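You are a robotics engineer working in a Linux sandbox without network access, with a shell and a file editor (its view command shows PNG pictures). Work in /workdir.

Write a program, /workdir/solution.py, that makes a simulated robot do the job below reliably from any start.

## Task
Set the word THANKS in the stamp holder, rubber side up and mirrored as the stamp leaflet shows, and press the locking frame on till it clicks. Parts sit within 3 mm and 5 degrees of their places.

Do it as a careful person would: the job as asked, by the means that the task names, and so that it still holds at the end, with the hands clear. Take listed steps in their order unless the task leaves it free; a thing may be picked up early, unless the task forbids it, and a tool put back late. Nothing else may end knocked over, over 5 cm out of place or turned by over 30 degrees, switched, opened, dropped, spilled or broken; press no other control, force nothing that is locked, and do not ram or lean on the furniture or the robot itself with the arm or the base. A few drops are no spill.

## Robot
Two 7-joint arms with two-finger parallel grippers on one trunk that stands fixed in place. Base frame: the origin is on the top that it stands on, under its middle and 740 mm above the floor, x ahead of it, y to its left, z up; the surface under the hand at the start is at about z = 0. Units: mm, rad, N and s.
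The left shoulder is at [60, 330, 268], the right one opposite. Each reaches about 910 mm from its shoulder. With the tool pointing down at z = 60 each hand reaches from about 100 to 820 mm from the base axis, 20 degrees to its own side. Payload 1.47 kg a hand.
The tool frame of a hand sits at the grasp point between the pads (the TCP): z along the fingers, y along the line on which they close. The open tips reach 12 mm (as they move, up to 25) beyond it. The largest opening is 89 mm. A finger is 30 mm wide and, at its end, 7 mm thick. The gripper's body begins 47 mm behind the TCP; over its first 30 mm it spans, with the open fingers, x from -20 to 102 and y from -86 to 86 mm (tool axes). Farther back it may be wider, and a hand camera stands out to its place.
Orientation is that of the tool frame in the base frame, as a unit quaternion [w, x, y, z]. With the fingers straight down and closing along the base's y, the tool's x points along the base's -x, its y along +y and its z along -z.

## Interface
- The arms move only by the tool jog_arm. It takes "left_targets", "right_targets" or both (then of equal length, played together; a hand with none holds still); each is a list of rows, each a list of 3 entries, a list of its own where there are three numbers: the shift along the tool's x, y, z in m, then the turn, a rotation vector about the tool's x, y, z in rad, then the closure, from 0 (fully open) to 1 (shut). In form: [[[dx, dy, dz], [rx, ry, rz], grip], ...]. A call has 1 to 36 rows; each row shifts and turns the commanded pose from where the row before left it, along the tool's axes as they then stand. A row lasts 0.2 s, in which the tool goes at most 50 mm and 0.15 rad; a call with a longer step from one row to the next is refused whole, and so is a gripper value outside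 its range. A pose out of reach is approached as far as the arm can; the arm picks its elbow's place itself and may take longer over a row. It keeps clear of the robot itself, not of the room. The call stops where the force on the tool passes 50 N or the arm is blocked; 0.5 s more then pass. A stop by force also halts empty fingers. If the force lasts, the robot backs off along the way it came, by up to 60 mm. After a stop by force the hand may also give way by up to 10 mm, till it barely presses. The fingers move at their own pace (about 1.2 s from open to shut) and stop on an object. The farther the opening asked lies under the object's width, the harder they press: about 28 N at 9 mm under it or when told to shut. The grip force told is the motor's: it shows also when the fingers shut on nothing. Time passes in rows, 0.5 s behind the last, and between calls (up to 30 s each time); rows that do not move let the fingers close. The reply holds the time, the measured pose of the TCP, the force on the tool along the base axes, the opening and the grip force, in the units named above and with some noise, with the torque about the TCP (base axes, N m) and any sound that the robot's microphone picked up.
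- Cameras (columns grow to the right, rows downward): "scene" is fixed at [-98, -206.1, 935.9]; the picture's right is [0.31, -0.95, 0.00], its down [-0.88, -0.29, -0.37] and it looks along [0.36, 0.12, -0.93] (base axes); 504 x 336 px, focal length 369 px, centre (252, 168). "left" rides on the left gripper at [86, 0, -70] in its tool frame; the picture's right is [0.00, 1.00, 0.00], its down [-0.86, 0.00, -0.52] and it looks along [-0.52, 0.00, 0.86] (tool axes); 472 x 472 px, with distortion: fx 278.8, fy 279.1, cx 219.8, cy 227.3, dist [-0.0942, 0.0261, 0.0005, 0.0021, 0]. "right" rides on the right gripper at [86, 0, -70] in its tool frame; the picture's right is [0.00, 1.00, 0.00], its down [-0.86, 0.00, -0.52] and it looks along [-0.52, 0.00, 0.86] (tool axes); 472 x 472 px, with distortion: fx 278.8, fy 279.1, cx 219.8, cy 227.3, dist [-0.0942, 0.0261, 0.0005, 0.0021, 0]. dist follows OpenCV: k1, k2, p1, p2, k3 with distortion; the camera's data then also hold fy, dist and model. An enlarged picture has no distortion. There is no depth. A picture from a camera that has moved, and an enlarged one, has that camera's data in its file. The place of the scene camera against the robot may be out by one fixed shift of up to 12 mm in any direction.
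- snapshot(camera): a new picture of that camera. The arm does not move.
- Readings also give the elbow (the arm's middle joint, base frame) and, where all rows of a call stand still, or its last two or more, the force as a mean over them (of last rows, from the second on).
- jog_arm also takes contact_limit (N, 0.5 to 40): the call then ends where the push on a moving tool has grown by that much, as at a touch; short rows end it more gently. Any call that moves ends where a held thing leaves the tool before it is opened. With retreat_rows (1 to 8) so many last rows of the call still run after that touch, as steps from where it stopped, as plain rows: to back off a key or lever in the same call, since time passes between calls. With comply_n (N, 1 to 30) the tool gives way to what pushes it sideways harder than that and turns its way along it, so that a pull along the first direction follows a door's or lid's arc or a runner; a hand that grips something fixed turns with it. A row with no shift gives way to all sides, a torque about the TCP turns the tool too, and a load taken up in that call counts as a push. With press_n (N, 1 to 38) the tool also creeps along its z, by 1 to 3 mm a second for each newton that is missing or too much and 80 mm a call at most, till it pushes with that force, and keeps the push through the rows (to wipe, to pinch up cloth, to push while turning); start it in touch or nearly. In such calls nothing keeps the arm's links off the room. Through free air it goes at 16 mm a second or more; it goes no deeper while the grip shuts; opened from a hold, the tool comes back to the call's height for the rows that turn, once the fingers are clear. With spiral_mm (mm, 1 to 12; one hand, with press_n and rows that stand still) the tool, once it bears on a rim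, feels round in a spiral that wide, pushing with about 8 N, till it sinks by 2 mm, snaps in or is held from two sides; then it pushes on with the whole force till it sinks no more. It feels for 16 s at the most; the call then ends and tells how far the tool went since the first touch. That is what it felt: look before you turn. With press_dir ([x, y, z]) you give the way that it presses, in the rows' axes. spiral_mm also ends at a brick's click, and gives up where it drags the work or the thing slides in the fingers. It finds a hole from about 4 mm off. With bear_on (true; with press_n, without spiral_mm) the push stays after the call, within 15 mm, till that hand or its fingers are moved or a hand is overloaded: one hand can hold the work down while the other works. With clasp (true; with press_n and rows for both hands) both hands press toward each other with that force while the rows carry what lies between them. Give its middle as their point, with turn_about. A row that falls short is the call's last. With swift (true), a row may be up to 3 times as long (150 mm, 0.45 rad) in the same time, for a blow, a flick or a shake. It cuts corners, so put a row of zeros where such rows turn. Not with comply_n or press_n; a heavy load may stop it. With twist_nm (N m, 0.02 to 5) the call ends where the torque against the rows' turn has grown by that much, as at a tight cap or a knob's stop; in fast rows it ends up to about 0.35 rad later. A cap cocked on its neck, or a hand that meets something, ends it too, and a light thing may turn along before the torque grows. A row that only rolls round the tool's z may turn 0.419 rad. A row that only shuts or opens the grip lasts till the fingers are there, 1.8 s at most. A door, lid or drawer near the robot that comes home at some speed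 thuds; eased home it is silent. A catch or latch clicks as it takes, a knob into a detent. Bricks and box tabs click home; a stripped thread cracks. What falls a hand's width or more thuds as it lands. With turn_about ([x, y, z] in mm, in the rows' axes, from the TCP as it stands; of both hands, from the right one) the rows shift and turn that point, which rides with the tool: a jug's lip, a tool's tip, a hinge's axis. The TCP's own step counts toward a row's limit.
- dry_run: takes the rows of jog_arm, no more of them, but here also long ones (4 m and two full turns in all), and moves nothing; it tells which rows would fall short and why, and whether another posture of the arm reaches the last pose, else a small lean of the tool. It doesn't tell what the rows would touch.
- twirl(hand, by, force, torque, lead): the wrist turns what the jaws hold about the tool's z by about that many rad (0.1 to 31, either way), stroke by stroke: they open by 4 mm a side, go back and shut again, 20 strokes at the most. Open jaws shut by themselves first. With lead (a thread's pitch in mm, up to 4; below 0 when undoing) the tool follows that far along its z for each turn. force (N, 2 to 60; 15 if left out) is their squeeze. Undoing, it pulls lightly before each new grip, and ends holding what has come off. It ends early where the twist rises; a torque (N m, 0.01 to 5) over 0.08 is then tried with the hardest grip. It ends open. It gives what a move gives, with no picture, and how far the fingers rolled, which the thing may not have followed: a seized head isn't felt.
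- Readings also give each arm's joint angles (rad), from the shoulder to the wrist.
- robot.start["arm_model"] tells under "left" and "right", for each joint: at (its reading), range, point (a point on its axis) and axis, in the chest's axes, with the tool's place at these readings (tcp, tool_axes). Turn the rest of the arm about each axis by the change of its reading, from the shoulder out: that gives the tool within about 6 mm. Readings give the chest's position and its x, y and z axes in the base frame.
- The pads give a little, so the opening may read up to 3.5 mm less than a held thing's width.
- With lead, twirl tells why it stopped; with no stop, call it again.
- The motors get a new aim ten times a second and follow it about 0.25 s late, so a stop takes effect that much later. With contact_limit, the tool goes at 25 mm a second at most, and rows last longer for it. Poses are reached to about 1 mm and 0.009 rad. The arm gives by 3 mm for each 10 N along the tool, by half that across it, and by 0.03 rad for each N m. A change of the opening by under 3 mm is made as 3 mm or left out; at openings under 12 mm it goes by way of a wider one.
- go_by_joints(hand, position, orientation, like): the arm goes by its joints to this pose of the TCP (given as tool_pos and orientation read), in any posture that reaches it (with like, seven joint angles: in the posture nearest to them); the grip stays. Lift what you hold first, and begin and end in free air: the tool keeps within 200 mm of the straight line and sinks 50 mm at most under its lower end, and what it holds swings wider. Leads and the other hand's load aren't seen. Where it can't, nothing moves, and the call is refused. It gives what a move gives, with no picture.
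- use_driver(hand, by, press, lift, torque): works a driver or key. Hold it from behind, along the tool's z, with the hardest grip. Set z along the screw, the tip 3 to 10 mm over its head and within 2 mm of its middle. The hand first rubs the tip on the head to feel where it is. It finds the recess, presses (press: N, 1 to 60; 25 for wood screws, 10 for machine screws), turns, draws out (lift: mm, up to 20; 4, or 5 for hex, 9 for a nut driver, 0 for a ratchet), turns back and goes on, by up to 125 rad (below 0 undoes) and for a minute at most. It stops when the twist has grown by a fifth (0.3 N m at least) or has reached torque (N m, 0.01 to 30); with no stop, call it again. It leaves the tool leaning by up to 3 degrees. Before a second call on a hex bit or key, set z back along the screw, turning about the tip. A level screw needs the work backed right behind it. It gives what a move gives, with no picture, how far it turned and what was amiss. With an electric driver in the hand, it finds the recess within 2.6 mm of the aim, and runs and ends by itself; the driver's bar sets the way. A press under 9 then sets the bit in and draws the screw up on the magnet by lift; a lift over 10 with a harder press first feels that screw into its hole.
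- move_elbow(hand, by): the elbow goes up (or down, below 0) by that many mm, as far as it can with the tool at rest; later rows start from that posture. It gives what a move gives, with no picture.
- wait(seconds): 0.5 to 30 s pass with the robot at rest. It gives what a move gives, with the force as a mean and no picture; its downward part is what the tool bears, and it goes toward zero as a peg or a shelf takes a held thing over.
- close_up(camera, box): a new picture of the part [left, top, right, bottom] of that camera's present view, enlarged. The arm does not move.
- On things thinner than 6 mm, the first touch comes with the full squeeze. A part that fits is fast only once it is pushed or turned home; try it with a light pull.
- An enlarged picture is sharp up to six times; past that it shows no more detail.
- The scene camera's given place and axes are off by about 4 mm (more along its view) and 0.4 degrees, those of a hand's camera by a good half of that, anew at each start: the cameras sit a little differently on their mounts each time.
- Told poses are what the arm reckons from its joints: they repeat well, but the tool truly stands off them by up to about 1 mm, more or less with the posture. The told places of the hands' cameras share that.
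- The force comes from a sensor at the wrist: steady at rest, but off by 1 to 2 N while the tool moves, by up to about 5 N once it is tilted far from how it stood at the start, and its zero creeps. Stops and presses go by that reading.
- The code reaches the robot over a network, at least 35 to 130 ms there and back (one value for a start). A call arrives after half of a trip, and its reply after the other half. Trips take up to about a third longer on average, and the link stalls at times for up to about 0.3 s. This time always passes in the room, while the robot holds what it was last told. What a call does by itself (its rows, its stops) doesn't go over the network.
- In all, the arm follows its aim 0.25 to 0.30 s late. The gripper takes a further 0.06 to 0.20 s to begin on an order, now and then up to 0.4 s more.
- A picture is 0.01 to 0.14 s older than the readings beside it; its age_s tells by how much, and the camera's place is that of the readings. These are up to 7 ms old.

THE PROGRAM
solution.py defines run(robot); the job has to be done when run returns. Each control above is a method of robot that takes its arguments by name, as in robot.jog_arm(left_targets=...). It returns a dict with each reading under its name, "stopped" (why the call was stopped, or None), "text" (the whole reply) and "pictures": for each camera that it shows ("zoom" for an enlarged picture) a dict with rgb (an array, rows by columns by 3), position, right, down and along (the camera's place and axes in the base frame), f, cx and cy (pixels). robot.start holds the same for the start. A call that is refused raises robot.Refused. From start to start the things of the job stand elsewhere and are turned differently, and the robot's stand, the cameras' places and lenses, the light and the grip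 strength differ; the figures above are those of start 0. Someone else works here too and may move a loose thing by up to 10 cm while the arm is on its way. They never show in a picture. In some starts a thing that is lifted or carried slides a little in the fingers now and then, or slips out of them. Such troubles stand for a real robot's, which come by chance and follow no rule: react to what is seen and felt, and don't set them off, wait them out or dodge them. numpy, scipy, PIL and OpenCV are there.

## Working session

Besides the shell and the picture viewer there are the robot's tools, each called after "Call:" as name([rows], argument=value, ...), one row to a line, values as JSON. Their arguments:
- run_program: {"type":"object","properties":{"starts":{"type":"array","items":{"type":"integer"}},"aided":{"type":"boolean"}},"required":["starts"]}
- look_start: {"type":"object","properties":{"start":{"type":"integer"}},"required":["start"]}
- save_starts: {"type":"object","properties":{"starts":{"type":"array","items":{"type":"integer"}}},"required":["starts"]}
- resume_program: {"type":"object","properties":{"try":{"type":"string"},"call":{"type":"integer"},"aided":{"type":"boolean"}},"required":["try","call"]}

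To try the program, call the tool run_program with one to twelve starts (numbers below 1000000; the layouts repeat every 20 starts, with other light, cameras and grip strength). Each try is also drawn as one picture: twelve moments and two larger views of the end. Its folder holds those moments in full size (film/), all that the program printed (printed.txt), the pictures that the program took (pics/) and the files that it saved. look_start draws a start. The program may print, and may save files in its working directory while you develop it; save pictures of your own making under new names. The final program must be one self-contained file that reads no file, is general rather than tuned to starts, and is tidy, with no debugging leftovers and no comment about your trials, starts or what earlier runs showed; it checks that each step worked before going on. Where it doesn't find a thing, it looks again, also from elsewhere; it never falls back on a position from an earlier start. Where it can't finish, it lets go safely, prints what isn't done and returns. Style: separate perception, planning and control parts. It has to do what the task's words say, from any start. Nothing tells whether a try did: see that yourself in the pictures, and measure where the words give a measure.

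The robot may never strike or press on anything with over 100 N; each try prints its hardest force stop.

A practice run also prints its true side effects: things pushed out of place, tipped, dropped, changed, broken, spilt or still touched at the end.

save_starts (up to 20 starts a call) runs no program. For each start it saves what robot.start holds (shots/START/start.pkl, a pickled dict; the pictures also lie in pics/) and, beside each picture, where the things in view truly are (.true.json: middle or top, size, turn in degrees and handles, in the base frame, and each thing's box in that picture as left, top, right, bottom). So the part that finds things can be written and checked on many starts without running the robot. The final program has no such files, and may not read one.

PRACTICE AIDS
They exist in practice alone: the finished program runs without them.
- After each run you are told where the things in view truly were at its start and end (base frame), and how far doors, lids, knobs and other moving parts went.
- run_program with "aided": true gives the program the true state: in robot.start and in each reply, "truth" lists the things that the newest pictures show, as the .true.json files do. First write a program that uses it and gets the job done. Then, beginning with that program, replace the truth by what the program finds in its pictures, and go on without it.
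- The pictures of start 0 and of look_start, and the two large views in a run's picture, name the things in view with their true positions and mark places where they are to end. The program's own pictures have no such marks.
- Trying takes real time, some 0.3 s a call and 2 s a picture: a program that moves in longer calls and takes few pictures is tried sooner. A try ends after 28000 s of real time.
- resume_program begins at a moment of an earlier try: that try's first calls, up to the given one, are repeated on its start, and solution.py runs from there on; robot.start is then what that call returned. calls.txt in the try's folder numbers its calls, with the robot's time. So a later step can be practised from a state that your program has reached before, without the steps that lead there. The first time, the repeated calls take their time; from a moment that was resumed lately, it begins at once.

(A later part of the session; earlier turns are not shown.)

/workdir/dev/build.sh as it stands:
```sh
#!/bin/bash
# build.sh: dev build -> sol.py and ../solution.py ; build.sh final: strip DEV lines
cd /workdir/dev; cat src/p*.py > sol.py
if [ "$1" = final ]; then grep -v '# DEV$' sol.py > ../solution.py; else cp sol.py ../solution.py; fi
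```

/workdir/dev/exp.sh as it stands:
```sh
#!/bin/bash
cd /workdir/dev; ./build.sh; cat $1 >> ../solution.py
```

Call:
run_program(starts=[21,24,26,30], aided=true)

```text
start 21: the program crashed; ended at 80 s after 81 calls; force stops 0; side effects: none; picture: runs/032_start21/film.png
truly, at the start (base frame, mm): pink letter peg middle [248.0, 56.0, 28.0], turned 174.0 degrees; yellow letter peg middle [399.0, -41.0, 28.0], turned -9.0 degrees; green letter peg middle [223.0, 162.0, 28.0], turned 153.0 degrees; blue letter peg middle [218.0, 213.0, 28.0], turned -35.0 degrees; orange letter peg middle [343.0, 296.0, 28.0], turned 84.0 degrees; purple letter peg middle [321.0, -78.0, 28.0], turned -85.0 degrees; locking frame middle [395.0, 100.0, 18.0], turned -88.0 degrees; stamp leaflet middle [564.0, -8.0, 133.0], turned -91.0 degrees; stamp holder middle [309.0, 100.0, 21.0], turned -90.0 degrees; stamp project board middle [327.0, 100.0, 14.0], turned -90.0 degrees; purple scrapbook album middle [617.0, 675.0, 48.0], turned -95.0 degrees; grey scrapbook album middle [617.0, 675.0, 16.0], turned -87.0 degrees
truly, at the end (base frame, mm): pink letter peg middle [271.0, 41.0, 28.0], turned -97.0 degrees; yellow letter peg middle [399.0, -41.0, 28.0], turned -9.0 degrees; green letter peg middle [223.0, 162.0, 28.0], turned 153.0 degrees; blue letter peg middle [218.0, 213.0, 28.0], turned -35.0 degrees; orange letter peg middle [343.0, 296.0, 28.0], turned 84.0 degrees; purple letter peg middle [321.0, -78.0, 28.0], turned -85.0 degrees; locking frame middle [395.0, 100.0, 18.0], turned -88.0 degrees; stamp holder middle [309.0, 100.0, 21.0], turned -90.0 degrees; stamp project board middle [327.0, 100.0, 14.0], turned -90.0 degrees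; stamp leaflet middle [564.0, -8.0, 133.0], turned -91.0 degrees
DROP T way ([271.0, 41.0, 28.0], 0)
Traceback (most recent call last):
  File "solution.py", line 2459, in run
    stage()
    ~~~~~^^
  File "solution.py", line 2356, in work
    self.advance()
    ~~~~~~~~~~~~^^
  File "solution.py", line 2323, in advance
    (self.lay_frame_on if hand.holding is FRAME else self.insert_peg)(hand)
    ~~~~~~~~~~~~~~~~~~~~~~~~~~~~~~~~~~~~~~~~~~~~~~~~~~~~~~~~~~~~~~~~~^^^^^^
  File "solution.py", line 2453, in insert_peg
    print('DROP', letter, mode, t); note('DROP', letter, mode, t)
                                    ~~~~^^^^^^^^^^^^^^^^^^^^^^^^^
  File "solution.py", line 2400, in note
    _log.write(' '.join(('%.2f' % x if isinstance(x, float) else str(np.array(x)) if isinstance(x, tuple) else str(x)) for x in a) + '\n'); _log.flush()  # DEV
               ~~~~~~~~^^^^^^^^^^^^^^^^^^^^^^^^^^^^^^^^^^^^^^^^^^^^^^^^^^^^^^^^^^^^^^^^^^^^^^^^^^^^^^^^^^^^^^^^^^^^^^^^^^^^^^^^^^^
  File "solution.py", line 2400, in <genexpr>
    _log.write(' '.join(('%.2f' % x if isinstance(x, float) else str(np.array(x)) if isinstance(x, tuple) else str(x)) for x in a) + '\n'); _log.flush()  # DEV
                                                                     ~~~~~~~~^^^
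ValueError: setting an array element with a sequence. The requested array has an inhomogeneous shape after 1 dimensions. The detected shape was (2,) + inhomogeneous part.

start 24: the program crashed; ended at 120 s after 118 calls; force stops 0; side effects: none; picture: runs/032_start24/film.png
truly, at the start (base frame, mm): pink letter peg middle [257.0, 75.0, 28.0], turned 113.0 degrees; yellow letter peg middle [359.0, -265.0, 18.0], turned -168.0 degrees; green letter peg middle [220.0, -169.0, 28.0], turned -167.0 degrees; blue letter peg middle [318.0, 176.0, 28.0], turned -64.0 degrees; orange letter peg middle [302.0, 118.0, 28.0], turned 9.0 degrees; purple letter peg middle [322.0, -127.0, 28.0], turned 78.0 degrees; locking frame middle [410.0, -66.0, 18.0], turned 85.0 degrees; stamp leaflet middle [586.0, -75.0, 133.0], turned -81.0 degrees; stamp holder middle [309.0, 0.0, 21.0], turned -90.0 degrees; stamp project board middle [327.0, 0.0, 14.0], turned -90.0 degrees
truly, at the end (base frame, mm): pink letter peg middle [309.0, -58.0, 38.0], turned -90.0 degrees; yellow letter peg middle [432.0, -269.0, 10.0], turned 56.0 degrees; green letter peg middle [220.0, -169.0, 28.0], turned -167.0 degrees; blue letter peg middle [318.0, 176.0, 28.0], turned -64.0 degrees; orange letter peg middle [302.0, 118.0, 28.0], turned 9.0 degrees; purple letter peg middle [322.0, -127.0, 28.0], turned 78.0 degrees; locking frame middle [410.0, -66.0, 18.0], turned 85.0 degrees; stamp leaflet middle [586.0, -75.0, 133.0], turned -81.0 degrees; stamp holder middle [309.0, 0.0, 21.0], turned -90.0 degrees; stamp project board middle [327.0, 0.0, 14.0], turned -90.0 degrees; red twine spool middle [677.0, -530.0, 40.0], turned 90.0 degrees
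DROP H here ([432.0, -269.0, 10.0], 90)
Traceback (most recent call last):
  File "solution.py", line 2459, in run
    stage()
    ~~~~~^^
  File "solution.py", line 2356, in work
    self.advance()
    ~~~~~~~~~~~~^^
  File "solution.py", line 2323, in advance
    (self.lay_frame_on if hand.holding is FRAME else self.insert_peg)(hand)
    ~~~~~~~~~~~~~~~~~~~~~~~~~~~~~~~~~~~~~~~~~~~~~~~~~~~~~~~~~~~~~~~~~^^^^^^
  File "solution.py", line 2453, in insert_peg
    print('DROP', letter, mode, t); note('DROP', letter, mode, t)
                                    ~~~~^^^^^^^^^^^^^^^^^^^^^^^^^
  File "solution.py", line 2400, in note
    _log.write(' '.join(('%.2f' % x if isinstance(x, float) else str(np.array(x)) if isinstance(x, tuple) else str(x)) for x in a) + '\n'); _log.flush()  # DEV
               ~~~~~~~~^^^^^^^^^^^^^^^^^^^^^^^^^^^^^^^^^^^^^^^^^^^^^^^^^^^^^^^^^^^^^^^^^^^^^^^^^^^^^^^^^^^^^^^^^^^^^^^^^^^^^^^^^^^
  File "solution.py", line 2400, in <genexpr>
    _log.write(' '.join(('%.2f' % x if isinstance(x, float) else str(np.array(x)) if isinstance(x, tuple) else str(x)) for x in a) + '\n'); _log.flush()  # DEV
                                                                     ~~~~~~~~^^^
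ValueError: setting an array element with a sequence. The requested array has an inhomogeneous shape after 1 dimensions. The detected shape was (2,) + inhomogeneous part.

start 26: the program crashed; ended at 118 s after 121 calls; force stops 0; side effects: none; picture: runs/032_start26/film.png
truly, at the start (base frame, mm): pink letter peg middle [221.0, -118.0, 28.0], turned -93.0 degrees; yellow letter peg middle [370.0, -144.0, 28.0], turned 161.0 degrees; green letter peg middle [292.0, -156.0, 28.0], turned 135.0 degrees; blue letter peg middle [233.0, -12.0, 28.0], turned 19.0 degrees; orange letter peg middle [251.0, 191.0, 28.0], turned -32.0 degrees; purple letter peg middle [244.0, 58.0, 28.0], turned 138.0 degrees; locking frame middle [395.0, 0.0, 18.0], turned -88.0 degrees; stamp holder middle [309.0, 0.0, 21.0], turned -90.0 degrees; stamp leaflet middle [590.0, 9.0, 133.0], turned -88.0 degrees; stamp project board middle [327.0, 0.0, 14.0], turned -90.0 degrees
truly, at the end (base frame, mm): pink letter peg middle [309.0, -57.0, 38.0], turned -90.0 degrees; yellow letter peg middle [352.0, -30.0, 20.0], turned -71.0 degrees; green letter peg middle [292.0, -156.0, 28.0], turned 135.0 degrees; blue letter peg middle [233.0, -12.0, 28.0], turned 19.0 degrees; orange letter peg middle [251.0, 191.0, 28.0], turned -32.0 degrees; purple letter peg middle [244.0, 58.0, 28.0], turned 138.0 degrees; locking frame middle [395.0, 0.0, 18.0], turned -88.0 degrees; stamp holder middle [309.0, 0.0, 21.0], turned -90.0 degrees; stamp project board middle [327.0, 0.0, 14.0], turned -90.0 degrees; stamp leaflet middle [590.0, 9.0, 133.0], turned -88.0 degrees
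DROP H way ([352.0, -30.0, 20.0], 90)
Traceback (most recent call last):
  File "solution.py", line 2459, in run
    stage()
    ~~~~~^^
  File "solution.py", line 2356, in work
    self.advance()
    ~~~~~~~~~~~~^^
  File "solution.py", line 2323, in advance
    (self.lay_frame_on if hand.holding is FRAME else self.insert_peg)(hand)
    ~~~~~~~~~~~~~~~~~~~~~~~~~~~~~~~~~~~~~~~~~~~~~~~~~~~~~~~~~~~~~~~~~^^^^^^
  File "solution.py", line 2453, in insert_peg
    print('DROP', letter, mode, t); note('DROP', letter, mode, t)
                                    ~~~~^^^^^^^^^^^^^^^^^^^^^^^^^
  File "solution.py", line 2400, in note
    _log.write(' '.join(('%.2f' % x if isinstance(x, float) else str(np.array(x)) if isinstance(x, tuple) else str(x)) for x in a) + '\n'); _log.flush()  # DEV
               ~~~~~~~~^^^^^^^^^^^^^^^^^^^^^^^^^^^^^^^^^^^^^^^^^^^^^^^^^^^^^^^^^^^^^^^^^^^^^^^^^^^^^^^^^^^^^^^^^^^^^^^^^^^^^^^^^^^
  File "solution.py", line 2400, in <genexpr>
    _log.write(' '.join(('%.2f' % x if isinstance(x, float) else str(np.array(x)) if isinstance(x, tuple) else str(x)) for x in a) + '\n'); _log.flush()  # DEV
                                                                     ~~~~~~~~^^^
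ValueError: setting an array element with a sequence. The requested array has an inhomogeneous shape after 1 dimensions. The detected shape was (2,) + inhomogeneous part.

start 30: the program crashed; ended at 96 s after 82 calls; force stops 0; side effects: none; picture: runs/032_start30/film.png
truly, at the start (base frame, mm): pink letter peg middle [235.0, -5.0, 28.0], turned 140.0 degrees; yellow letter peg middle [393.0, -285.0, 18.0], turned 79.0 degrees; green letter peg middle [258.0, -245.0, 28.0], turned 95.0 degrees; blue letter peg middle [235.0, 134.0, 28.0], turned -38.0 degrees; orange letter peg middle [237.0, 80.0, 28.0], turned -68.0 degrees; purple letter peg middle [251.0, -117.0, 28.0], turned 18.0 degrees; locking frame middle [395.0, -50.0, 18.0], turned -88.0 degrees; stamp leaflet middle [579.0, -112.0, 133.0], turned -86.0 degrees; stamp holder middle [309.0, -50.0, 21.0], turned -90.0 degrees; stamp project board middle [327.0, -50.0, 14.0], turned -90.0 degrees; red twine spool middle [677.0, -580.0, 40.0], turned 90.0 degrees
truly, at the end (base frame, mm): pink letter peg middle [217.0, -89.0, 20.0], turned 10.0 degrees; yellow letter peg middle [393.0, -285.0, 18.0], turned 79.0 degrees; green letter peg middle [258.0, -245.0, 28.0], turned 95.0 degrees; blue letter peg middle [235.0, 134.0, 28.0], turned -38.0 degrees; orange letter peg middle [237.0, 80.0, 28.0], turned -68.0 degrees; purple letter peg middle [251.0, -117.0, 28.0], turned 18.0 degrees; locking frame middle [395.0, -50.0, 18.0], turned -88.0 degrees; stamp holder middle [309.0, -50.0, 21.0], turned -90.0 degrees; stamp project board middle [327.0, -50.0, 14.0], turned -90.0 degrees; stamp leaflet middle [579.0, -112.0, 133.0], turned -86.0 degrees
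DROP T way ([217.0, -89.0, 20.0], 90)
Traceback (most recent call last):
  File "solution.py", line 2459, in run
    stage()
    ~~~~~^^
  File "solution.py", line 2356, in work
    self.advance()
    ~~~~~~~~~~~~^^
  File "solution.py", line 2323, in advance
    (self.lay_frame_on if hand.holding is FRAME else self.insert_peg)(hand)
    ~~~~~~~~~~~~~~~~~~~~~~~~~~~~~~~~~~~~~~~~~~~~~~~~~~~~~~~~~~~~~~~~~^^^^^^
  File "solution.py", line 2453, in insert_peg
    print('DROP', letter, mode, t); note('DROP', letter, mode, t)
                                    ~~~~^^^^^^^^^^^^^^^^^^^^^^^^^
  File "solution.py", line 2400, in note
    _log.write(' '.join(('%.2f' % x if isinstance(x, float) else str(np.array(x)) if isinstance(x, tuple) else str(x)) for x in a) + '\n'); _log.flush()  # DEV
               ~~~~~~~~^^^^^^^^^^^^^^^^^^^^^^^^^^^^^^^^^^^^^^^^^^^^^^^^^^^^^^^^^^^^^^^^^^^^^^^^^^^^^^^^^^^^^^^^^^^^^^^^^^^^^^^^^^^
  File "solution.py", line 2400, in <genexpr>
    _log.write(' '.join(('%.2f' % x if isinstance(x, float) else str(np.array(x)) if isinstance(x, tuple) else str(x)) for x in a) + '\n'); _log.flush()  # DEV
                                                                     ~~~~~~~~^^^
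ValueError: setting an array element with a sequence. The requested array has an inhomogeneous shape after 1 dimensions. The detected shape was (2,) + inhomogeneous part.
```

```bash
cd /workdir/dev; sed -i "s/note('DROP', letter, mode, t)/note('DROP', letter, mode, str(t))/" x_pegdrop.py; ./exp.sh x_pegdrop.py
```

```text
(no output)
```

Call:
run_program(starts=[21,24,26,30], aided=true)

```text
start 21: the program ran to its end; ended at 1145 s after 1035 calls; force stops 0; side effects: none; picture: runs/033_start21/film.png
truly, at the start (base frame, mm): pink letter peg middle [248.0, 56.0, 28.0], turned 174.0 degrees; yellow letter peg middle [399.0, -41.0, 28.0], turned -9.0 degrees; green letter peg middle [223.0, 162.0, 28.0], turned 153.0 degrees; blue letter peg middle [218.0, 213.0, 28.0], turned -35.0 degrees; orange letter peg middle [343.0, 296.0, 28.0], turned 84.0 degrees; purple letter peg middle [321.0, -78.0, 28.0], turned -85.0 degrees; locking frame middle [395.0, 100.0, 18.0], turned -88.0 degrees; stamp leaflet middle [564.0, -8.0, 133.0], turned -91.0 degrees; stamp holder middle [309.0, 100.0, 21.0], turned -90.0 degrees; stamp project board middle [327.0, 100.0, 14.0], turned -90.0 degrees; purple scrapbook album middle [617.0, 675.0, 48.0], turned -95.0 degrees; grey scrapbook album middle [617.0, 675.0, 16.0], turned -87.0 degrees
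truly, at the end (base frame, mm): pink letter peg middle [307.0, 43.0, 38.0], turned -91.0 degrees; yellow letter peg middle [308.0, 67.0, 38.0], turned 89.0 degrees; green letter peg middle [308.0, 90.0, 38.0], turned -91.0 degrees; blue letter peg middle [308.0, 113.0, 38.0], turned 89.0 degrees; orange letter peg middle [309.0, 136.0, 38.0], turned -90.0 degrees; purple letter peg middle [309.0, 159.0, 38.0], turned 90.0 degrees; locking frame middle [308.0, 101.0, 30.0], turned -90.0 degrees; red twine spool middle [677.0, -430.0, 40.0], turned 90.0 degrees
the T is no longer where it was
DROP T here ([255.0, 180.0, 21.0], 98)
dropped
DROP T way ([92.0, -31.0, 11.0], 98)
dropped
the right arm was stopped on its way: stopped in row 1 (right hand): the held thing left the tool; the commanded pose is now the measured one
the part slipped out of the fingers
the right arm was stopped on its way: stopped (right hand): the held thing left the tool; the commanded pose is now the measured one
DROP H way ([354.0, 99.0, 28.0], 180)
dropped
DROP H over ([311.0, 71.0, 46.0], 28)
dropped
DROP H here ([277.0, -47.0, 28.0], 0)
dropped
DROP H here ([293.0, -8.0, 21.0], 98)
dropped
the right arm was stopped on its way: stopped (right hand): the held thing left the tool; the commanded pose is now the measured one
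The word is set and the frame has clicked on.

start 24: the program ran to its end; ended at 527 s after 655 calls; force stops 0; side effects: none; picture: runs/033_start24/film.png
truly, at the start (base frame, mm): pink letter peg middle [257.0, 75.0, 28.0], turned 113.0 degrees; yellow letter peg middle [359.0, -265.0, 18.0], turned -168.0 degrees; green letter peg middle [220.0, -169.0, 28.0], turned -167.0 degrees; blue letter peg middle [318.0, 176.0, 28.0], turned -64.0 degrees; orange letter peg middle [302.0, 118.0, 28.0], turned 9.0 degrees; purple letter peg middle [322.0, -127.0, 28.0], turned 78.0 degrees; locking frame middle [410.0, -66.0, 18.0], turned 85.0 degrees; stamp leaflet middle [586.0, -75.0, 133.0], turned -81.0 degrees; stamp holder middle [309.0, 0.0, 21.0], turned -90.0 degrees; stamp project board middle [327.0, 0.0, 14.0], turned -90.0 degrees
truly, at the end (base frame, mm): pink letter peg middle [309.0, -58.0, 38.0], turned -90.0 degrees; yellow letter peg middle [315.0, 322.0, 11.0], turned 108.0 degrees; green letter peg middle [220.0, -169.0, 28.0], turned -167.0 degrees; blue letter peg middle [318.0, 176.0, 28.0], turned -64.0 degrees; orange letter peg middle [302.0, 118.0, 28.0], turned 9.0 degrees; purple letter peg middle [322.0, -127.0, 28.0], turned 78.0 degrees; locking frame middle [410.0, -66.0, 18.0], turned 85.0 degrees; red twine spool middle [677.0, -530.0, 40.0], turned 90.0 degrees
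DROP T way ([228.0, -81.0, 20.0], 90)
dropped
DROP H here ([358.0, -265.0, 18.0], 0)
dropped
DROP H here ([426.0, -256.0, 11.0], 98)
dropped
DROP H here ([315.0, 322.0, 11.0], 98)
dropped
the H was not found
the H was not found
the H was not found
the H was not found
the H was not found
the H was not found
Not done: these letters are not set: H, A, N, K, S.
Not done: the frame has not clicked on.

start 26: the program ran to its end; ended at 1343 s after 1183 calls; force stops 0; side effects: none; picture: runs/033_start26/film.png
truly, at the start (base frame, mm): pink letter peg middle [221.0, -118.0, 28.0], turned -93.0 degrees; yellow letter peg middle [370.0, -144.0, 28.0], turned 161.0 degrees; green letter peg middle [292.0, -156.0, 28.0], turned 135.0 degrees; blue letter peg middle [233.0, -12.0, 28.0], turned 19.0 degrees; orange letter peg middle [251.0, 191.0, 28.0], turned -32.0 degrees; purple letter peg middle [244.0, 58.0, 28.0], turned 138.0 degrees; locking frame middle [395.0, 0.0, 18.0], turned -88.0 degrees; stamp holder middle [309.0, 0.0, 21.0], turned -90.0 degrees; stamp leaflet middle [590.0, 9.0, 133.0], turned -88.0 degrees; stamp project board middle [327.0, 0.0, 14.0], turned -90.0 degrees
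truly, at the end (base frame, mm): pink letter peg middle [309.0, -60.0, 38.0], turned -90.0 degrees; yellow letter peg middle [309.0, -36.0, 38.0], turned 90.0 degrees; green letter peg middle [308.0, -13.0, 38.0], turned -90.0 degrees; blue letter peg middle [239.0, 121.0, 28.0], turned 0.0 degrees; orange letter peg middle [308.0, 33.0, 38.0], turned -90.0 degrees; purple letter peg middle [308.0, 56.0, 38.0], turned 90.0 degrees; locking frame middle [397.0, 1.0, 18.0], turned -86.0 degrees; red twine spool middle [677.0, -530.0, 40.0], turned 90.0 degrees
DROP H way ([353.0, -105.0, 20.0], 90)
dropped
DROP H way ([280.0, 101.0, 21.0], 98)
dropped
DROP N way ([193.0, 2.0, 15.0], 115)
dropped
DROP K over ([309.0, 35.0, 47.0], 22)
dropped
the K is no longer where it was
the K is no longer where it was
the K is no longer where it was
DROP K over ([310.0, 27.0, 50.0], 0)
dropped
DROP S over ([315.0, 57.0, 39.0], 57)
dropped
not properly in the holder: N
Not done: these letters are not set: N.
Not done: the frame has not clicked on.

start 30: the program ran to its end; ended at 1007 s after 908 calls; force stops 0; side effects: none; picture: runs/033_start30/film.png
truly, at the start (base frame, mm): pink letter peg middle [235.0, -5.0, 28.0], turned 140.0 degrees; yellow letter peg middle [393.0, -285.0, 18.0], turned 79.0 degrees; green letter peg middle [258.0, -245.0, 28.0], turned 95.0 degrees; blue letter peg middle [235.0, 134.0, 28.0], turned -38.0 degrees; orange letter peg middle [237.0, 80.0, 28.0], turned -68.0 degrees; purple letter peg middle [251.0, -117.0, 28.0], turned 18.0 degrees; locking frame middle [395.0, -50.0, 18.0], turned -88.0 degrees; stamp leaflet middle [579.0, -112.0, 133.0], turned -86.0 degrees; stamp holder middle [309.0, -50.0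, 21.0], turned -90.0 degrees; stamp project board middle [327.0, -50.0, 14.0], turned -90.0 degrees; red twine spool middle [677.0, -580.0, 40.0], turned 90.0 degrees
truly, at the end (base frame, mm): pink letter peg middle [309.0, -107.0, 38.0], turned -90.0 degrees; yellow letter peg middle [309.0, -85.0, 38.0], turned 90.0 degrees; green letter peg middle [310.0, -61.0, 38.0], turned -90.0 degrees; blue letter peg middle [310.0, -38.0, 38.0], turned 90.0 degrees; orange letter peg middle [309.0, -15.0, 38.0], turned -90.0 degrees; purple letter peg middle [309.0, 8.0, 38.0], turned 90.0 degrees; locking frame middle [309.0, -50.0, 30.0], turned -90.0 degrees; red twine spool middle [677.0, -580.0, 40.0], turned 90.0 degrees; stamp leaflet middle [579.0, -112.0, 133.0], turned -86.0 degrees
DROP H way ([387.0, -154.0, 20.0], 90)
dropped
DROP A way ([302.0, -39.0, 39.0], 58)
dropped
DROP A over ([310.0, -65.0, 49.0], 23)
dropped
DROP A way ([256.0, 29.0, 20.0], 90)
dropped
DROP K way ([103.0, -36.0, 10.0], 90)
dropped
DROP K way ([320.0, 13.0, 50.0], 0)
dropped
The word is set and the frame has clicked on.
```

```bash
cd /workdir/dev; grep -n "DROP\|MISHAP\|^hover\|^seated\|set down\|PLUNGE\|^survey" ../runs/033_start26/log.txt | cut -c1-200 | sed -n 20,120p
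```

```text
224:hover H insert right tip [-4.5 -0.  24.8] tool z [ 0.  0. -1.] [309.64 155.17  10.  ] [5.68 0.  ] 0.97
253:PLUNGE [0 0] [-0.16  0.57 -0.15]
258:seated? H [-0.26  0.23  0.2 ] 0.89
262:hover A insert right tip [-4.5 -0.  24.8] tool z [-0. -0. -1.] [ 292.  -156.7   10. ] [1.31 0.  ] 0.88
288:PLUNGE [0 0] [-0.07  0.42 -0.14]
293:seated? A [-0.51  0.32  0.35] 0.93
297:hover N insert right tip [ 4.5  0.  24.8] tool z [-0. -0. -1.] [232.69 -12.44  10.  ] [0.73 0.01] 0.87
309:DROP N way ([193.0, 2.0, 15.0], 115)
310:MISHAP dropped
322:survey {'K': array([249., 190.,  28.]), 'S': array([242.,  57.,  28.]), 'N': array([191.,   1.,  14.])} [307.38  -0.4   10.73] 0
327:hover N lay right tip [-0.    1.84 25.66] tool z [-0.17 -0.02 -0.99] [208.06   3.31  21.83] [0.73 0.  ] 1.00
338:set down lay [ 351.97 -127.44   23.49]
351:hover N stand right tip [-0.    3.48 11.08] tool z [-0.24  0.64 -0.73] [ 351.78 -127.     23.49] [0.47 0.01] 0.91
382:set down stand [304.59 144.98  13.72]
393:hover N insert right tip [ 4.5  0.  24.8] tool z [-0. -0. -1.] [299.64 145.98  10.  ] [5.04 0.  ] 0.88
426:PLUNGE [0 0] [0.04 0.08 0.02]
431:seated? N [-0.27 -0.25  0.61] 0.91
435:hover K insert right tip [-4.5 -0.  24.8] tool z [ 0.  0. -1.] [250.02 190.81  10.  ] [0.83 0.  ] 0.91
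447:DROP K over ([309.0, 35.0, 47.0], 22)
448:MISHAP dropped
460:survey {'S': array([243.,  58.,  28.]), 'K': array([307., -36.,  41.])} [307.77  -0.36  10.78] 0
464:MISHAP the K is no longer where it was
476:survey {'S': array([243.,  58.,  28.]), 'K': array([305., -36.,  51.])} [307.59  -0.3   10.74] 0
480:MISHAP the K is no longer where it was
492:survey {'S': array([243.,  58.,  28.]), 'K': array([305., -36.,  51.])} [307.8   -0.36  10.89] 0
496:MISHAP the K is no longer where it was
507:survey {'S': array([243.,  57.,  28.]), 'K': array([307.,  31.,  49.])} [307.73  -0.51  10.8 ] 0
511:hover K stand right tip [ 1.19  0.   19.15] tool z [-0.    0.12 -0.99] [308.27  40.5   30.27] [4.98 0.12] 0.91
521:set down stand [250. 132.  10.]
532:hover K insert right tip [-4.5 -0.  24.8] tool z [-0. -0. -1.] [249.46 132.01  10.  ] [0.54 0.  ] 0.91
544:DROP K over ([310.0, 27.0, 50.0], 0)
545:MISHAP dropped
556:survey {'S': array([243.,  58.,  28.]), 'K': array([308.,  27.,  51.])} [306.7   -0.99  10.65] 0
560:hover K insert right tip [-4.5 -0.  24.8] tool z [-0.  0. -1.] [309.72  27.52  33.  ] [1.5 0. ] 0.89
584:PLUNGE [0 0] [ 0.22 -0.01 -0.02]
589:seated? K [-0.65  0.09  0.25] 0.87
593:hover S insert right tip [ 4.5  0.  24.8] tool z [ 0. -0. -1.] [243.53  57.48  10.  ] [0.72 0.  ] 0.94
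605:DROP S over ([315.0, 57.0, 39.0], 57)
606:MISHAP dropped
616:survey {'S': array([313.,  57.,  40.])} [306.64  -0.93  10.78] 0
620:hover S stand right tip [ -0.   -15.28  30.91] tool z [-0.04 -0.   -1.  ] [299.45  56.58  29.21] [2.41 0.02] 0.86
624:hover S stand right tip [  0.  -12.   33.2] tool z [-0.04  0.   -1.  ] [299.38  56.95  29.18] [0.38 0.01] 0.96
634:set down stand [232.58 131.09  13.73]
645:hover S insert right tip [ 4.5  0.  24.8] tool z [-0. -0. -1.] [227.9  129.09  10.  ] [5.09 0.07] 0.85
677:PLUNGE [0 0] [-0.07 -0.08  0.05]
682:seated? S [-0.36 -0.21  0.52] 0.89
687:seated? T [-0.3   0.29  0.43] 0.92
688:seated? H [-0.47  0.41  0.43] 0.89
689:seated? A [-0.43  0.38  0.35] 0.94
690:seated? N [-1.85 -0.37  5.68] 0.29
691:seated? K [-0.39  0.12  0.35] 0.87
692:seated? S [ 0.04 -0.19  0.72] 0.97
693:MISHAP not properly in the holder: N
703:survey {'N': array([222., 156.,  28.])} [306.92  -2.12  10.94] 0
707:hover N stand right tip [-0.   1.5 14.8] tool z [-0.  0. -1.] [222.75 156.12  10.  ] [0.65 0.  ] 0.89
717:set down stand [238. 120.  10.]
727:hover N stand right tip [ 1.5  0.  16.8] tool z [ 0.  0. -1.] [237.84 119.77  10.  ] [0.28 0.  ] 0.92
737:set down stand [238. 120.  10.]
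748:hover N stand right tip [ 1.5  0.  16.8] tool z [ 0.  0. -1.] [238.03 120.41  10.  ] [0.41 0.01] 0.90
758:set down stand [238. 120.  10.]
769:hover N stand right tip [ 1.5  0.  16.8] tool z [ 0.  0. -1.] [237.4  120.11  10.  ] [0.61 0.  ] 0.90
779:set down stand [238. 120.  10.]
790:hover N stand right tip [ 1.5  0.  16.8] tool z [ 0.  0. -1.] [237.55 120.62  10.  ] [0.77 0.01] 0.94
800:set down stand [238. 120.  10.]
811:hover N stand right tip [ 1.5  0.  16.8] tool z [ 0.  0. -1.] [238.22 119.99  10.  ] [0.22 0.  ] 0.89
821:set down stand [238. 120.  10.]
832:hover N stand right tip [ 1.5  0.  16.8] tool z [ 0.  0. -1.] [238.01 120.66  10.  ] [0.66 0.  ] 0.91
842:set down stand [238. 120.  10.]
853:hover N stand right tip [ 1.5  0.  16.8] tool z [ 0.  0. -1.] [236.97 119.96  10.  ] [1.03 0.  ] 0.91
863:set down stand [238. 120.  10.]
874:hover N stand right tip [ 1.5  0.  16.8] tool z [ 0.  0. -1.] [237.69 120.02  10.  ] [0.31 0.  ] 0.94
884:set down stand [238. 120.  10.]
895:hover N stand right tip [ 1.5  0.  16.8] tool z [ 0.  0. -1.] [238.14 120.84  10.  ] [0.85 0.  ] 0.92
905:set down stand [238. 120.  10.]
```

```bash
cd /workdir/dev; awk '/DROP H here \(\[315/{f=1} f' ../runs/033_start24/log.txt | cut -c1-200 | head -70; ls ../runs/033_start24 | head -300 | tr '\n' ' '
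```

```text
DROP H here ([315.0, 322.0, 11.0], 98)
MISHAP dropped
  jog r 1 {} [350.7 339.7 133.7] q [1.14 1.22 0.01 0.41 0.06 1.45 2.18] F [0.1, -0.5, 0.4] op 88.80 None 
  swing r [260.1  40.2 200.2] q [ 1.04 -0.13  0.04  2.27  0.    1.   -2.39] [-0.04 -0.    0.04  0.    0.   -0.01 -0.01] None 
  swing r [260.7 -57.7 389.5] q [ 0.81 -0.44  0.    2.01  0.17  1.59 -2.39] [-0.   -0.01  0.    0.   -0.   -0.01 -0.  ] None 
bar 22.00 0.81 [307.1   -0.23  32.  ]
  snap 32
holder False [307.05  -0.74  10.78] [ -0.09   0.06 -89.8 ] 1.00 411
bar 16.00 0.70 [408.75 -64.7   26.  ]
  snap 33
frame [408.43 -66.09  22.86] [-0.  0.  1.] 0.98 533 -0.50
  peg H []
  peg A [(np.float64(1.64), 0.93, 0), (np.float64(1.08), 0.57, 0)]
  peg N [(np.float64(1.68), 0.8, 0)]
  peg K [(np.float64(1.42), 0.82, 0), (np.float64(1.27), 0.82, 0), (np.float64(1.22), 0.78, 0)]
  peg S [(np.float64(1.67), 0.85, 0)]
survey {'A': array([ 219., -170.,   28.]), 'N': array([316., 175.,  28.]), 'K': array([300., 117.,  28.]), 'S': array([ 321., -127.,   28.])} [307.05  -0.74  10.78] 1
  swing r [270.9  79.9 316.4] q [ 0.87 -0.09  0.1   1.92  0.27  1.31 -2.32] [-0.1  -0.    0.1   0.    0.01  0.   -0.01] None 
  peg H []
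survey {'A': array([ 219., -170.,   28.]), 'N': array([316., 175.,  28.]), 'K': array([300., 117.,  28.]), 'S': array([ 321., -127.,   28.])} [307.05  -0.74  10.78] 1
  swing r [344.  210.9 218.2] q [ 0.94  0.4   0.02  1.62  0.48  1.06 -2.57] [-0.01  0.    0.02 -0.   -0.01 -0.    0.01] None 
  peg H []
survey {'A': array([ 219., -170.,   28.]), 'N': array([316., 175.,  28.]), 'K': array([300., 117.,  28.]), 'S': array([ 321., -127.,   28.])} [307.05  -0.74  10.78] 1
MISHAP the H was not found
  jog r 1 {} [344.2 211.1 218. ] q [ 0.94  0.4   0.02  1.62  0.48  1.05 -2.57] F [0.2, -0.3, 0.1] op 88.80 None 
  swing r [259.5  39.7 199.8] q [ 1.02 -0.13  0.06  2.27  0.01  1.   -2.58] [-0.06 -0.    0.06  0.    0.01 -0.   -0.01] None 
  swing r [260.7 -57.8 389.3] q [ 0.81 -0.44 -0.    2.01  0.17  1.59 -2.38] [ 0.   -0.01 -0.    0.   -0.   -0.01  0.  ] None 
bar 22.00 0.81 [307.1   -0.23  32.  ]
  snap 34
holder False [307.09  -0.59  11.12] [ -0.09   0.07 -89.81] 1.00 430
bar 16.00 0.70 [408.75 -64.7   26.  ]
  snap 35
frame [408.5  -66.    23.14] [-0.  0.  1.] 0.98 533 -0.20
  peg H []
  peg A [(np.float64(1.64), 0.91, 0), (np.float64(1.1), 0.57, 0)]
  peg N [(np.float64(1.7), 0.8, 0)]
  peg K [(np.float64(1.42), 0.81, 0), (np.float64(1.25), 0.81, 0), (np.float64(1.21), 0.78, 0)]
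  peg S [(np.float64(1.69), 0.85, 0)]
survey {'A': array([ 219., -170.,   28.]), 'N': array([316., 175.,  28.]), 'K': array([300., 117.,  28.]), 'S': array([ 321., -127.,   28.])} [307.09  -0.59  11.12] 1
  swing r [271.9  80.1 316.9] q [ 0.88 -0.09  0.09  1.91  0.26  1.31 -2.32] [-0.1   0.    0.09 -0.01  0.01  0.01 -0.01] None 
  peg H []
survey {'A': array([ 219., -170.,   28.]), 'N': array([316., 175.,  28.]), 'K': array([300., 117.,  28.]), 'S': array([ 321., -127.,   28.])} [307.09  -0.59  11.12] 1
  swing r [344.4 210.9 217.6] q [ 0.92  0.4   0.04  1.62  0.47  1.05 -2.57] [-0.03  0.    0.04 -0.   -0.02 -0.01  0.01] None 
  peg H []
survey {'A': array([ 219., -170.,   28.]), 'N': array([316., 175.,  28.]), 'K': array([300., 117.,  28.]), 'S': array([ 321., -127.,   28.])} [307.09  -0.59  11.12] 1
MISHAP the H was not found
  jog r 1 {} [344.3 210.8 217.7] q [ 0.92  0.4   0.04  1.62  0.47  1.05 -2.57] F [0.3, -0.5, 0.8] op 88.80 None 
  swing r [259.3  39.5 200.1] q [ 0.99 -0.14  0.08  2.28  0.02  1.   -2.59] [-0.08 -0.01  0.08  0.01  0.02 -0.01 -0.02] None 
  swing r [261.1 -57.5 388.7] q [ 0.81 -0.43 -0.01  2.    0.17  1.6  -2.39] [ 0. -0. -0.  0.  0. -0. -0.] None 
bar 22.00 0.81 [305.1  -0.3  32. ]
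  snap 36
holder False [306.85  -0.56  10.78] [ -0.08   0.07 -89.79] 1.00 420
bar 16.00 0.70 [408.75 -64.7   26.  ]
  snap 37
frame [408.27 -65.93  22.76] [-0.  0.  1.] 0.98 533 -0.60
  peg H []
  peg A [(np.float64(1.62), 0.91, 0), (np.float64(1.09), 0.58, 0)]
  peg N [(np.float64(1.68), 0.8, 0)]
  peg K [(np.float64(1.34), 0.75, 0), (np.float64(1.2), 0.75, 0), (np.float64(1.14), 0.71, 0)]
  peg S [(np.float64(1.68), 0.85, 0)]
survey {'A': array([ 219., -170.,   28.]), 'N': array([315., 175.,  28.]), 'K': array([300., 117.,  28.]), 'S': array([ 321., -127.,   28.])} [306.85  -0.56  10.78] 1
  swing r [272.   80.1 316.3] q [ 0.88 -0.09  0.09  1.91  0.26  1.31 -2.32] [-0.1   0.    0.09 -0.    0.01  0.   -0.01] None 
  peg H []
survey {'A': array([ 219., -170.,   28.]), 'N': array([315., 175.,  28.]), 'K': array([300., 117.,  28.]), 'S': array([ 321., -127.,   28.])} [306.85  -0.56  10.78] 1
  swing r [344.4 210.8 217.5] q [ 0.94  0.4   0.02  1.62  0.48  1.06 -2.58] [-0.01  0.    0.02 -0.   -0.    0.    0.  ] None 
  peg H []
survey {'A': array([ 219., -170.,   28.]), 'N': array([315., 175.,  28.]), 'K': array([300., 117.,  28.]), 'S': array([ 321., -127.,   28.])} [306.85  -0.56  10.78] 1
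MISHAP the H was not found
  jog r 1 {} [344.2 210.7 217.8] q [ 0.94  0.39  0.02  1.62  0.48  1.06 -2.58] F [0.5, -0.6, 0.4] op 88.80 None 
  swing r [260.4  39.7 200.2] q [ 1.02 -0.13  0.05  2.27  0.01  1.   -2.59] [-0.06 -0.    0.05  0.    0.01 -0.   -0.01] None 
calls.txt film film.png held007.pkl held015.pkl held016.pkl held019.pkl held020.pkl held021.pkl held023.pkl held030.pkl held037.pkl held039.pkl held041.pkl log.txt peg000.pkl peg001.pkl peg002.pkl peg003.pkl peg004.pkl peg005.pkl peg006.pkl peg008.pkl peg009.pkl peg010.pkl peg011.pkl peg012.pkl peg013.pkl peg014.pkl peg017.pkl peg018.pkl peg022.pkl peg024.pkl peg025.pkl peg026.pkl peg027.pkl peg028.pkl peg029.pkl peg031.pkl peg032.pkl peg033.pkl peg034.pkl peg035.pkl peg036.pkl peg040.pkl peg042.pkl peg043.pkl peg044.pkl peg045.pkl peg046.pkl peg047.pkl peg048.pkl peg049.pkl peg050.pkl peg051.pkl peg052.pkl peg053.pkl peg054.pkl peg055.pkl peg056.pkl peg057.pkl peg058.pkl peg059.pkl peg060.pkl peg061.pkl peg062.pkl peg063.pkl peg064.pkl peg065.pkl peg066.pkl peg067.pkl peg068.pkl peg069.pkl peg070.pkl peg071.pkl peg072.pkl peg073.pkl peg074.pkl peg075.pkl peg076.pkl peg077.pkl peg078.pkl peg079.pkl peg080.pkl peg081.pkl peg082.pkl peg083.pkl pics printed.txt route038.pkl snap000.jpg snap001.jpg snap002.jpg snap003.jpg snap004.jpg snap005.jpg snap006.jpg snap007.jpg snap008.jpg snap009.jpg snap010.jpg snap011.jpg snap012.jpg snap013.jpg snap014.jpg snap015.jpg snap016.jpg snap017.jpg snap018.jpg snap019.jpg snap020.jpg snap021.jpg snap022.jpg snap023.jpg snap024.jpg snap025.jpg snap026.jpg snap027.jpg snap028.jpg snap029.jpg snap030.jpg snap031.jpg snap032.jpg snap033.jpg snap034.jpg snap035.jpg snap036.jpg snap037.jpg snap038.jpg snap039.jpg snap040.jpg snap041.jpg snap042.jpg snap043.jpg solution.py 
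```

```bash
cd /workdir/runs/033_start26; sed -n '383,700p' log.txt | grep -n "snap\|DROP\|MISHAP\|^hover\|^seated\|set down\|PLUNGE\|stopped\|heard" | cut -c1-170 | head -90
```

```text
1:  snap 52
5:  jog r 9 {'contact_limit': 4} [288.  149.1  45.6] q [ 1.35  0.52  0.    1.99 -0.97  0.89  2.27] F [-0.6, 0.7, 1.0] op 20.00 stopped in row 5 (right hand): the force on
11:hover N insert right tip [ 4.5  0.  24.8] tool z [-0. -0. -1.] [299.64 145.98  10.  ] [5.04 0.  ] 0.88
12:  snap 53
17:  snap 54
21:  snap 55
23:  snap 56
28:  snap 57
30:  snap 58
43:  jog r 9 {'contact_limit': 3.5} [308.7  15.8  70.2] q [ 0.9   0.12  0.05  2.41 -0.03  0.61 -0.6 ] F [0.1, 0.6, 0.8] op 18.00 stopped in row 9 (right hand): the force 
44:PLUNGE [0 0] [0.04 0.08 0.02]
47:  snap 59
49:seated? N [-0.27 -0.25  0.61] 0.91
53:hover K insert right tip [-4.5 -0.  24.8] tool z [ 0.  0. -1.] [250.02 190.81  10.  ] [0.83 0.  ] 0.91
54:  snap 60
59:  snap 61
65:DROP K over ([309.0, 35.0, 47.0], 22)
66:MISHAP dropped
70:  snap 62
73:  snap 63
82:MISHAP the K is no longer where it was
86:  snap 64
89:  snap 65
98:MISHAP the K is no longer where it was
102:  snap 66
105:  snap 67
114:MISHAP the K is no longer where it was
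118:  snap 68
121:  snap 69
129:hover K stand right tip [ 1.19  0.   19.15] tool z [-0.    0.12 -0.99] [308.27  40.5   30.27] [4.98 0.12] 0.91
130:  snap 70
135:  snap 71
139:set down stand [250. 132.  10.]
140:  snap 72
144:  jog r 10 {'contact_limit': 4} [252.5 130.2  55.4] q [1.08 0.34 0.02 2.18 0.43 0.61 1.45] F [0.0, 0.7, 1.1] op 18.00 stopped in row 5 (right hand): the force on the 
150:hover K insert right tip [-4.5 -0.  24.8] tool z [-0. -0. -1.] [249.46 132.01  10.  ] [0.54 0.  ] 0.91
151:  snap 73
156:  snap 74
162:DROP K over ([310.0, 27.0, 50.0], 0)
163:MISHAP dropped
167:  snap 75
170:  snap 76
178:hover K insert right tip [-4.5 -0.  24.8] tool z [-0.  0. -1.] [309.72  27.52  33.  ] [1.5 0. ] 0.89
179:  snap 77
184:  snap 78
188:  snap 79
190:  snap 80
195:  snap 81
197:  snap 82
202:PLUNGE [0 0] [ 0.22 -0.01 -0.02]
205:  snap 83
207:seated? K [-0.65  0.09  0.25] 0.87
211:hover S insert right tip [ 4.5  0.  24.8] tool z [ 0. -0. -1.] [243.53  57.48  10.  ] [0.72 0.  ] 0.94
212:  snap 84
217:  snap 85
223:DROP S over ([315.0, 57.0, 39.0], 57)
224:MISHAP dropped
228:  snap 86
231:  snap 87
238:hover S stand right tip [ -0.   -15.28  30.91] tool z [-0.04 -0.   -1.  ] [299.45  56.58  29.21] [2.41 0.02] 0.86
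239:  snap 88
242:hover S stand right tip [  0.  -12.   33.2] tool z [-0.04  0.   -1.  ] [299.38  56.95  29.18] [0.38 0.01] 0.96
243:  snap 89
248:  snap 90
252:set down stand [232.58 131.09  13.73]
253:  snap 91
257:  jog r 9 {'contact_limit': 4} [239.2 133.1  66.7] q [ 1.38  0.3   0.    2.26 -1.17  0.68  2.2 ] F [0.1, 0.6, 1.1] op 20.00 stopped in row 4 (right hand): the force o
263:hover S insert right tip [ 4.5  0.  24.8] tool z [-0. -0. -1.] [227.9  129.09  10.  ] [5.09 0.07] 0.85
264:  snap 92
269:  snap 93
273:  snap 94
275:  snap 95
280:  snap 96
282:  snap 97
294:  jog r 8 {'contact_limit': 3.5} [307.7  60.1  69.5] q [ 1.02  0.22 -0.01  2.27  0.    0.65 -0.57] F [0.2, 0.8, 0.7] op 18.00 stopped in row 8 (right hand): the force
295:PLUNGE [0 0] [-0.07 -0.08  0.05]
298:  snap 98
300:seated? S [-0.36 -0.21  0.52] 0.89
303:  snap 99
305:seated? T [-0.3   0.29  0.43] 0.92
306:seated? H [-0.47  0.41  0.43] 0.89
307:seated? A [-0.43  0.38  0.35] 0.94
308:seated? N [-1.85 -0.37  5.68] 0.29
309:seated? K [-0.39  0.12  0.35] 0.87
310:seated? S [ 0.04 -0.19  0.72] 0.97
311:MISHAP not properly in the holder: N
315:  snap 100
318:  snap 101
```

```bash
cd /workdir/runs/033_start26; python3 - <<'E'
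import cv2, numpy as np
ids=[59,62,63,68,70,75,80,83,86,88,94,98]
ims=[]
for i in ids:
    im=cv2.resize(cv2.imread('snap%03d.jpg'%i),(380,380)); cv2.putText(im,str(i),(5,25),0,0.9,(0,0,255),2); ims.append(im)
cv2.imwrite('/tmp/m.png',np.vstack([np.hstack(ims[k:k+4]) for k in (0,4,8)]))
E
```

```text
(no output)
```

View /tmp/m.png

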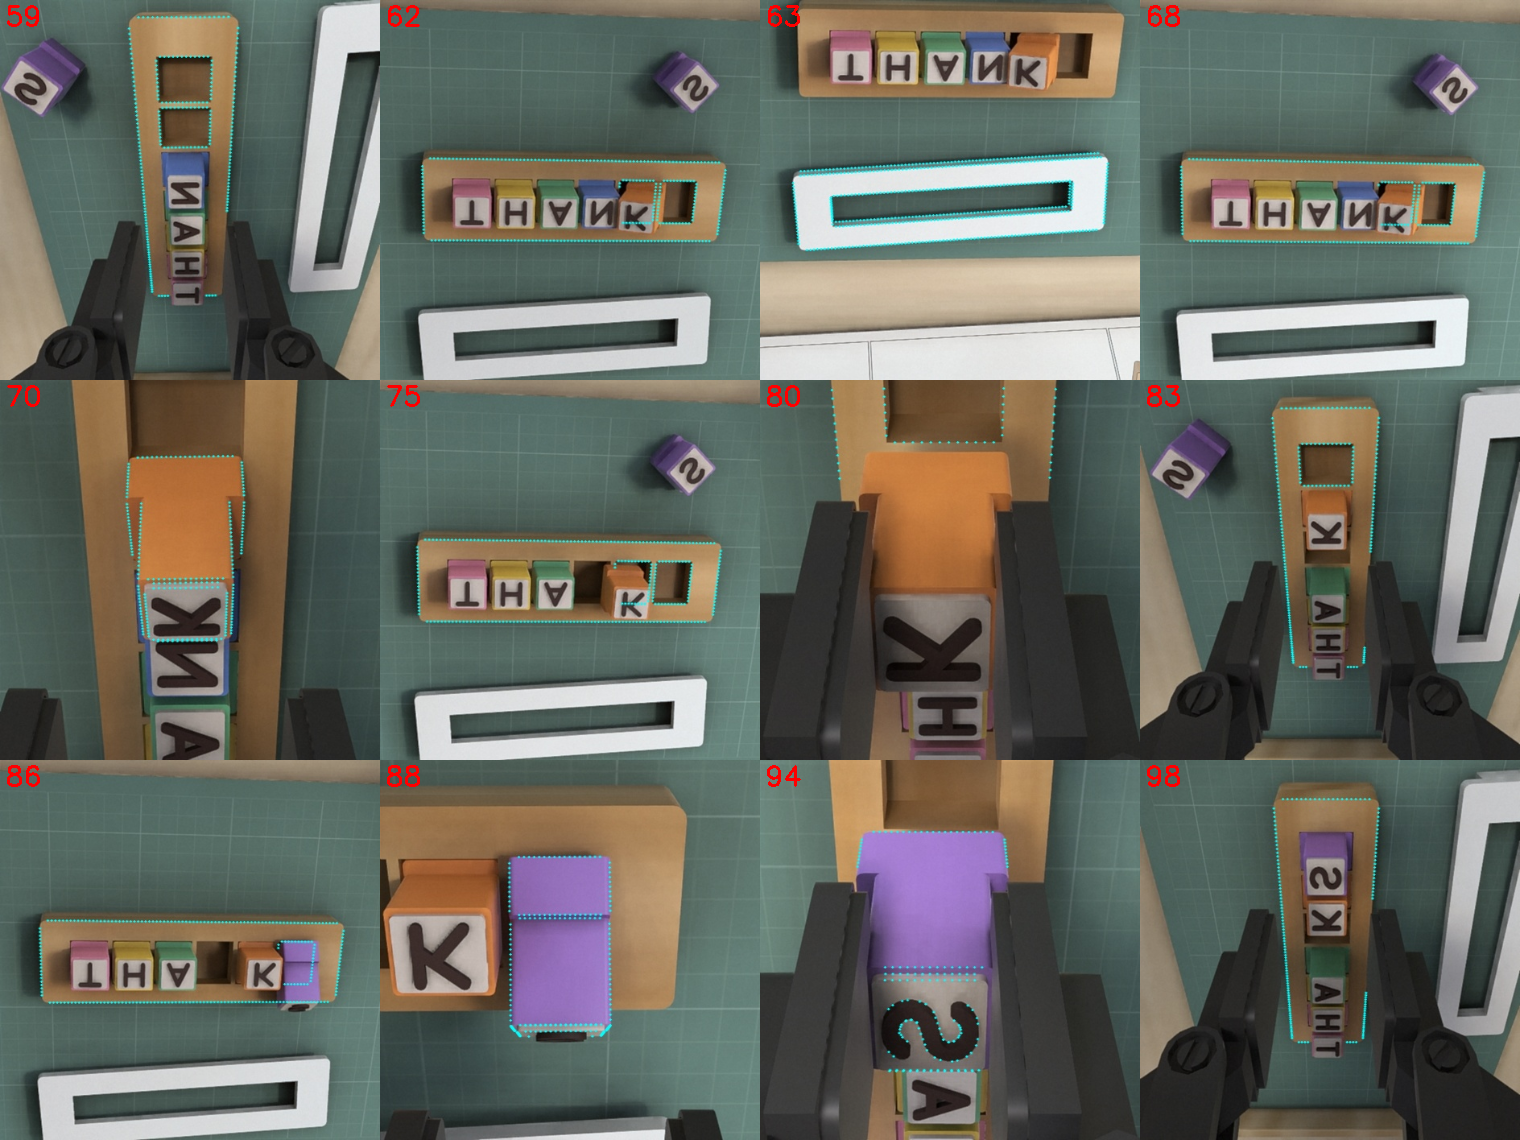

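```bash
cd /workdir/runs/033_start26; python3 - <<'E'
import cv2, numpy as np
ids=[71,72,73,74]
ims=[]
for i in ids:
    im=cv2.resize(cv2.imread('snap%03d.jpg'%i),(380,380)); cv2.putText(im,str(i),(5,25),0,0.9,(0,0,255),2); ims.append(im)
cv2.imwrite('/tmp/m.png',np.hstack(ims))
E
sed -n '508,530p' log.txt | cut -c1-220
```

```text
  jog r 1 {} [259.8 -56.6 389. ] q [ 0.84 -0.44 -0.02  2.    0.16  1.6  -2.37] F [0.2, 1.2, 0.0] op 31.60 None 
  swing r [307.3  29.9 130. ] q [ 0.9   0.03  0.07  2.31 -0.01  0.81 -0.58] [-0.08  0.    0.08 -0.    0.    0.01 -0.  ] None 
  peg K [(np.float64(1.72), 0.91, 21), (np.float64(1.38), 0.6, 14), (np.float64(1.35), 0.56, 21)]
hover K stand right tip [ 1.19  0.   19.15] tool z [-0.    0.12 -0.99] [308.27  40.5   30.27] [4.98 0.12] 0.91
  snap 70
  jog r 1 {} [308.2  30.1 114.5] q [ 0.88  0.01  0.07  2.42  0.11  0.62 -0.72] F [0.2, 1.1, 0.7] op 31.60 None 
  jog r 9 {'contact_limit': 5} [308.1  29.3  72.7] q [ 0.87  0.11  0.07  2.45  0.12  0.49 -0.73] F [0.3, 0.7, 0.9] op 31.60 None 
  jog r 1 {} [308.   29.1  72.4] q [ 0.87  0.11  0.07  2.45  0.12  0.49 -0.73] F [0.4, 0.8, 0.5] op 18.00 None 
  jog r 3 {} [307.8  29.2 127.3] q [ 0.86 -0.02  0.08  2.41  0.11  0.67 -0.72] F [-0.2, 0.8, 0.3] op 18.00 None 
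  snap 71
held [ 0.1  -0.06  0.11] [-0.44  0.22  0.03] 0.87 160
  swing r [254.  128.9 104.9] q [ 1.09  0.23 -0.    2.16  0.39  0.73  1.49] [ 0.    0.   -0.   -0.01 -0.    0.01 -0.  ] None 
  jog r 1 {} [253.7 128.1  99.5] q [1.09 0.24 0.   2.17 0.4  0.71 1.49] F [0.3, 0.9, 0.1] op 18.00 None 
set down stand [250. 132.  10.]
  snap 72
held [-0.4  -0.12  0.22] [ 0.24 -0.39  0.04] 0.89 162
  jog r 1 {} [253.6 129.8  92.9] q [1.09 0.26 0.   2.16 0.39 0.7  1.49] F [0.1, 0.7, 0.1] op 18.00 None 
  jog r 7 {'contact_limit': 5} [252.9 130.2  60.5] q [1.09 0.33 0.02 2.17 0.42 0.62 1.46] F [0.2, 1.1, 0.3] op 18.00 None 
  jog r 10 {'contact_limit': 4} [252.5 130.2  55.4] q [1.08 0.34 0.02 2.18 0.43 0.61 1.45] F [0.0, 0.7, 1.1] op 18.00 stopped in row 5 (right hand): the force on the tool changed by as much as was asked; the commanded po
  jog r 1 {} [252.4 130.2  55.3] q [1.08 0.34 0.02 2.18 0.43 0.61 1.45] F [0.1, 0.8, 0.3] op 28.40 None 
  jog r 3 {} [253.3 129.4 110.1] q [1.09 0.22 0.01 2.16 0.37 0.74 1.52] F [0.0, 0.8, 0.1] op 28.40 None 
  jog r 1 {} [253.3 129.8 110.1] q [1.09 0.22 0.01 2.15 0.37 0.74 1.52] F [0.2, 0.9, -0.2] op 32.40 None 
  jog r 3 {} [253.8 128.9 114.9] q [ 1.22  0.23 -0.04  2.1   0.02  0.81  1.86] F [-0.1, 1.1, 0.4] op 32.40 None 
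```

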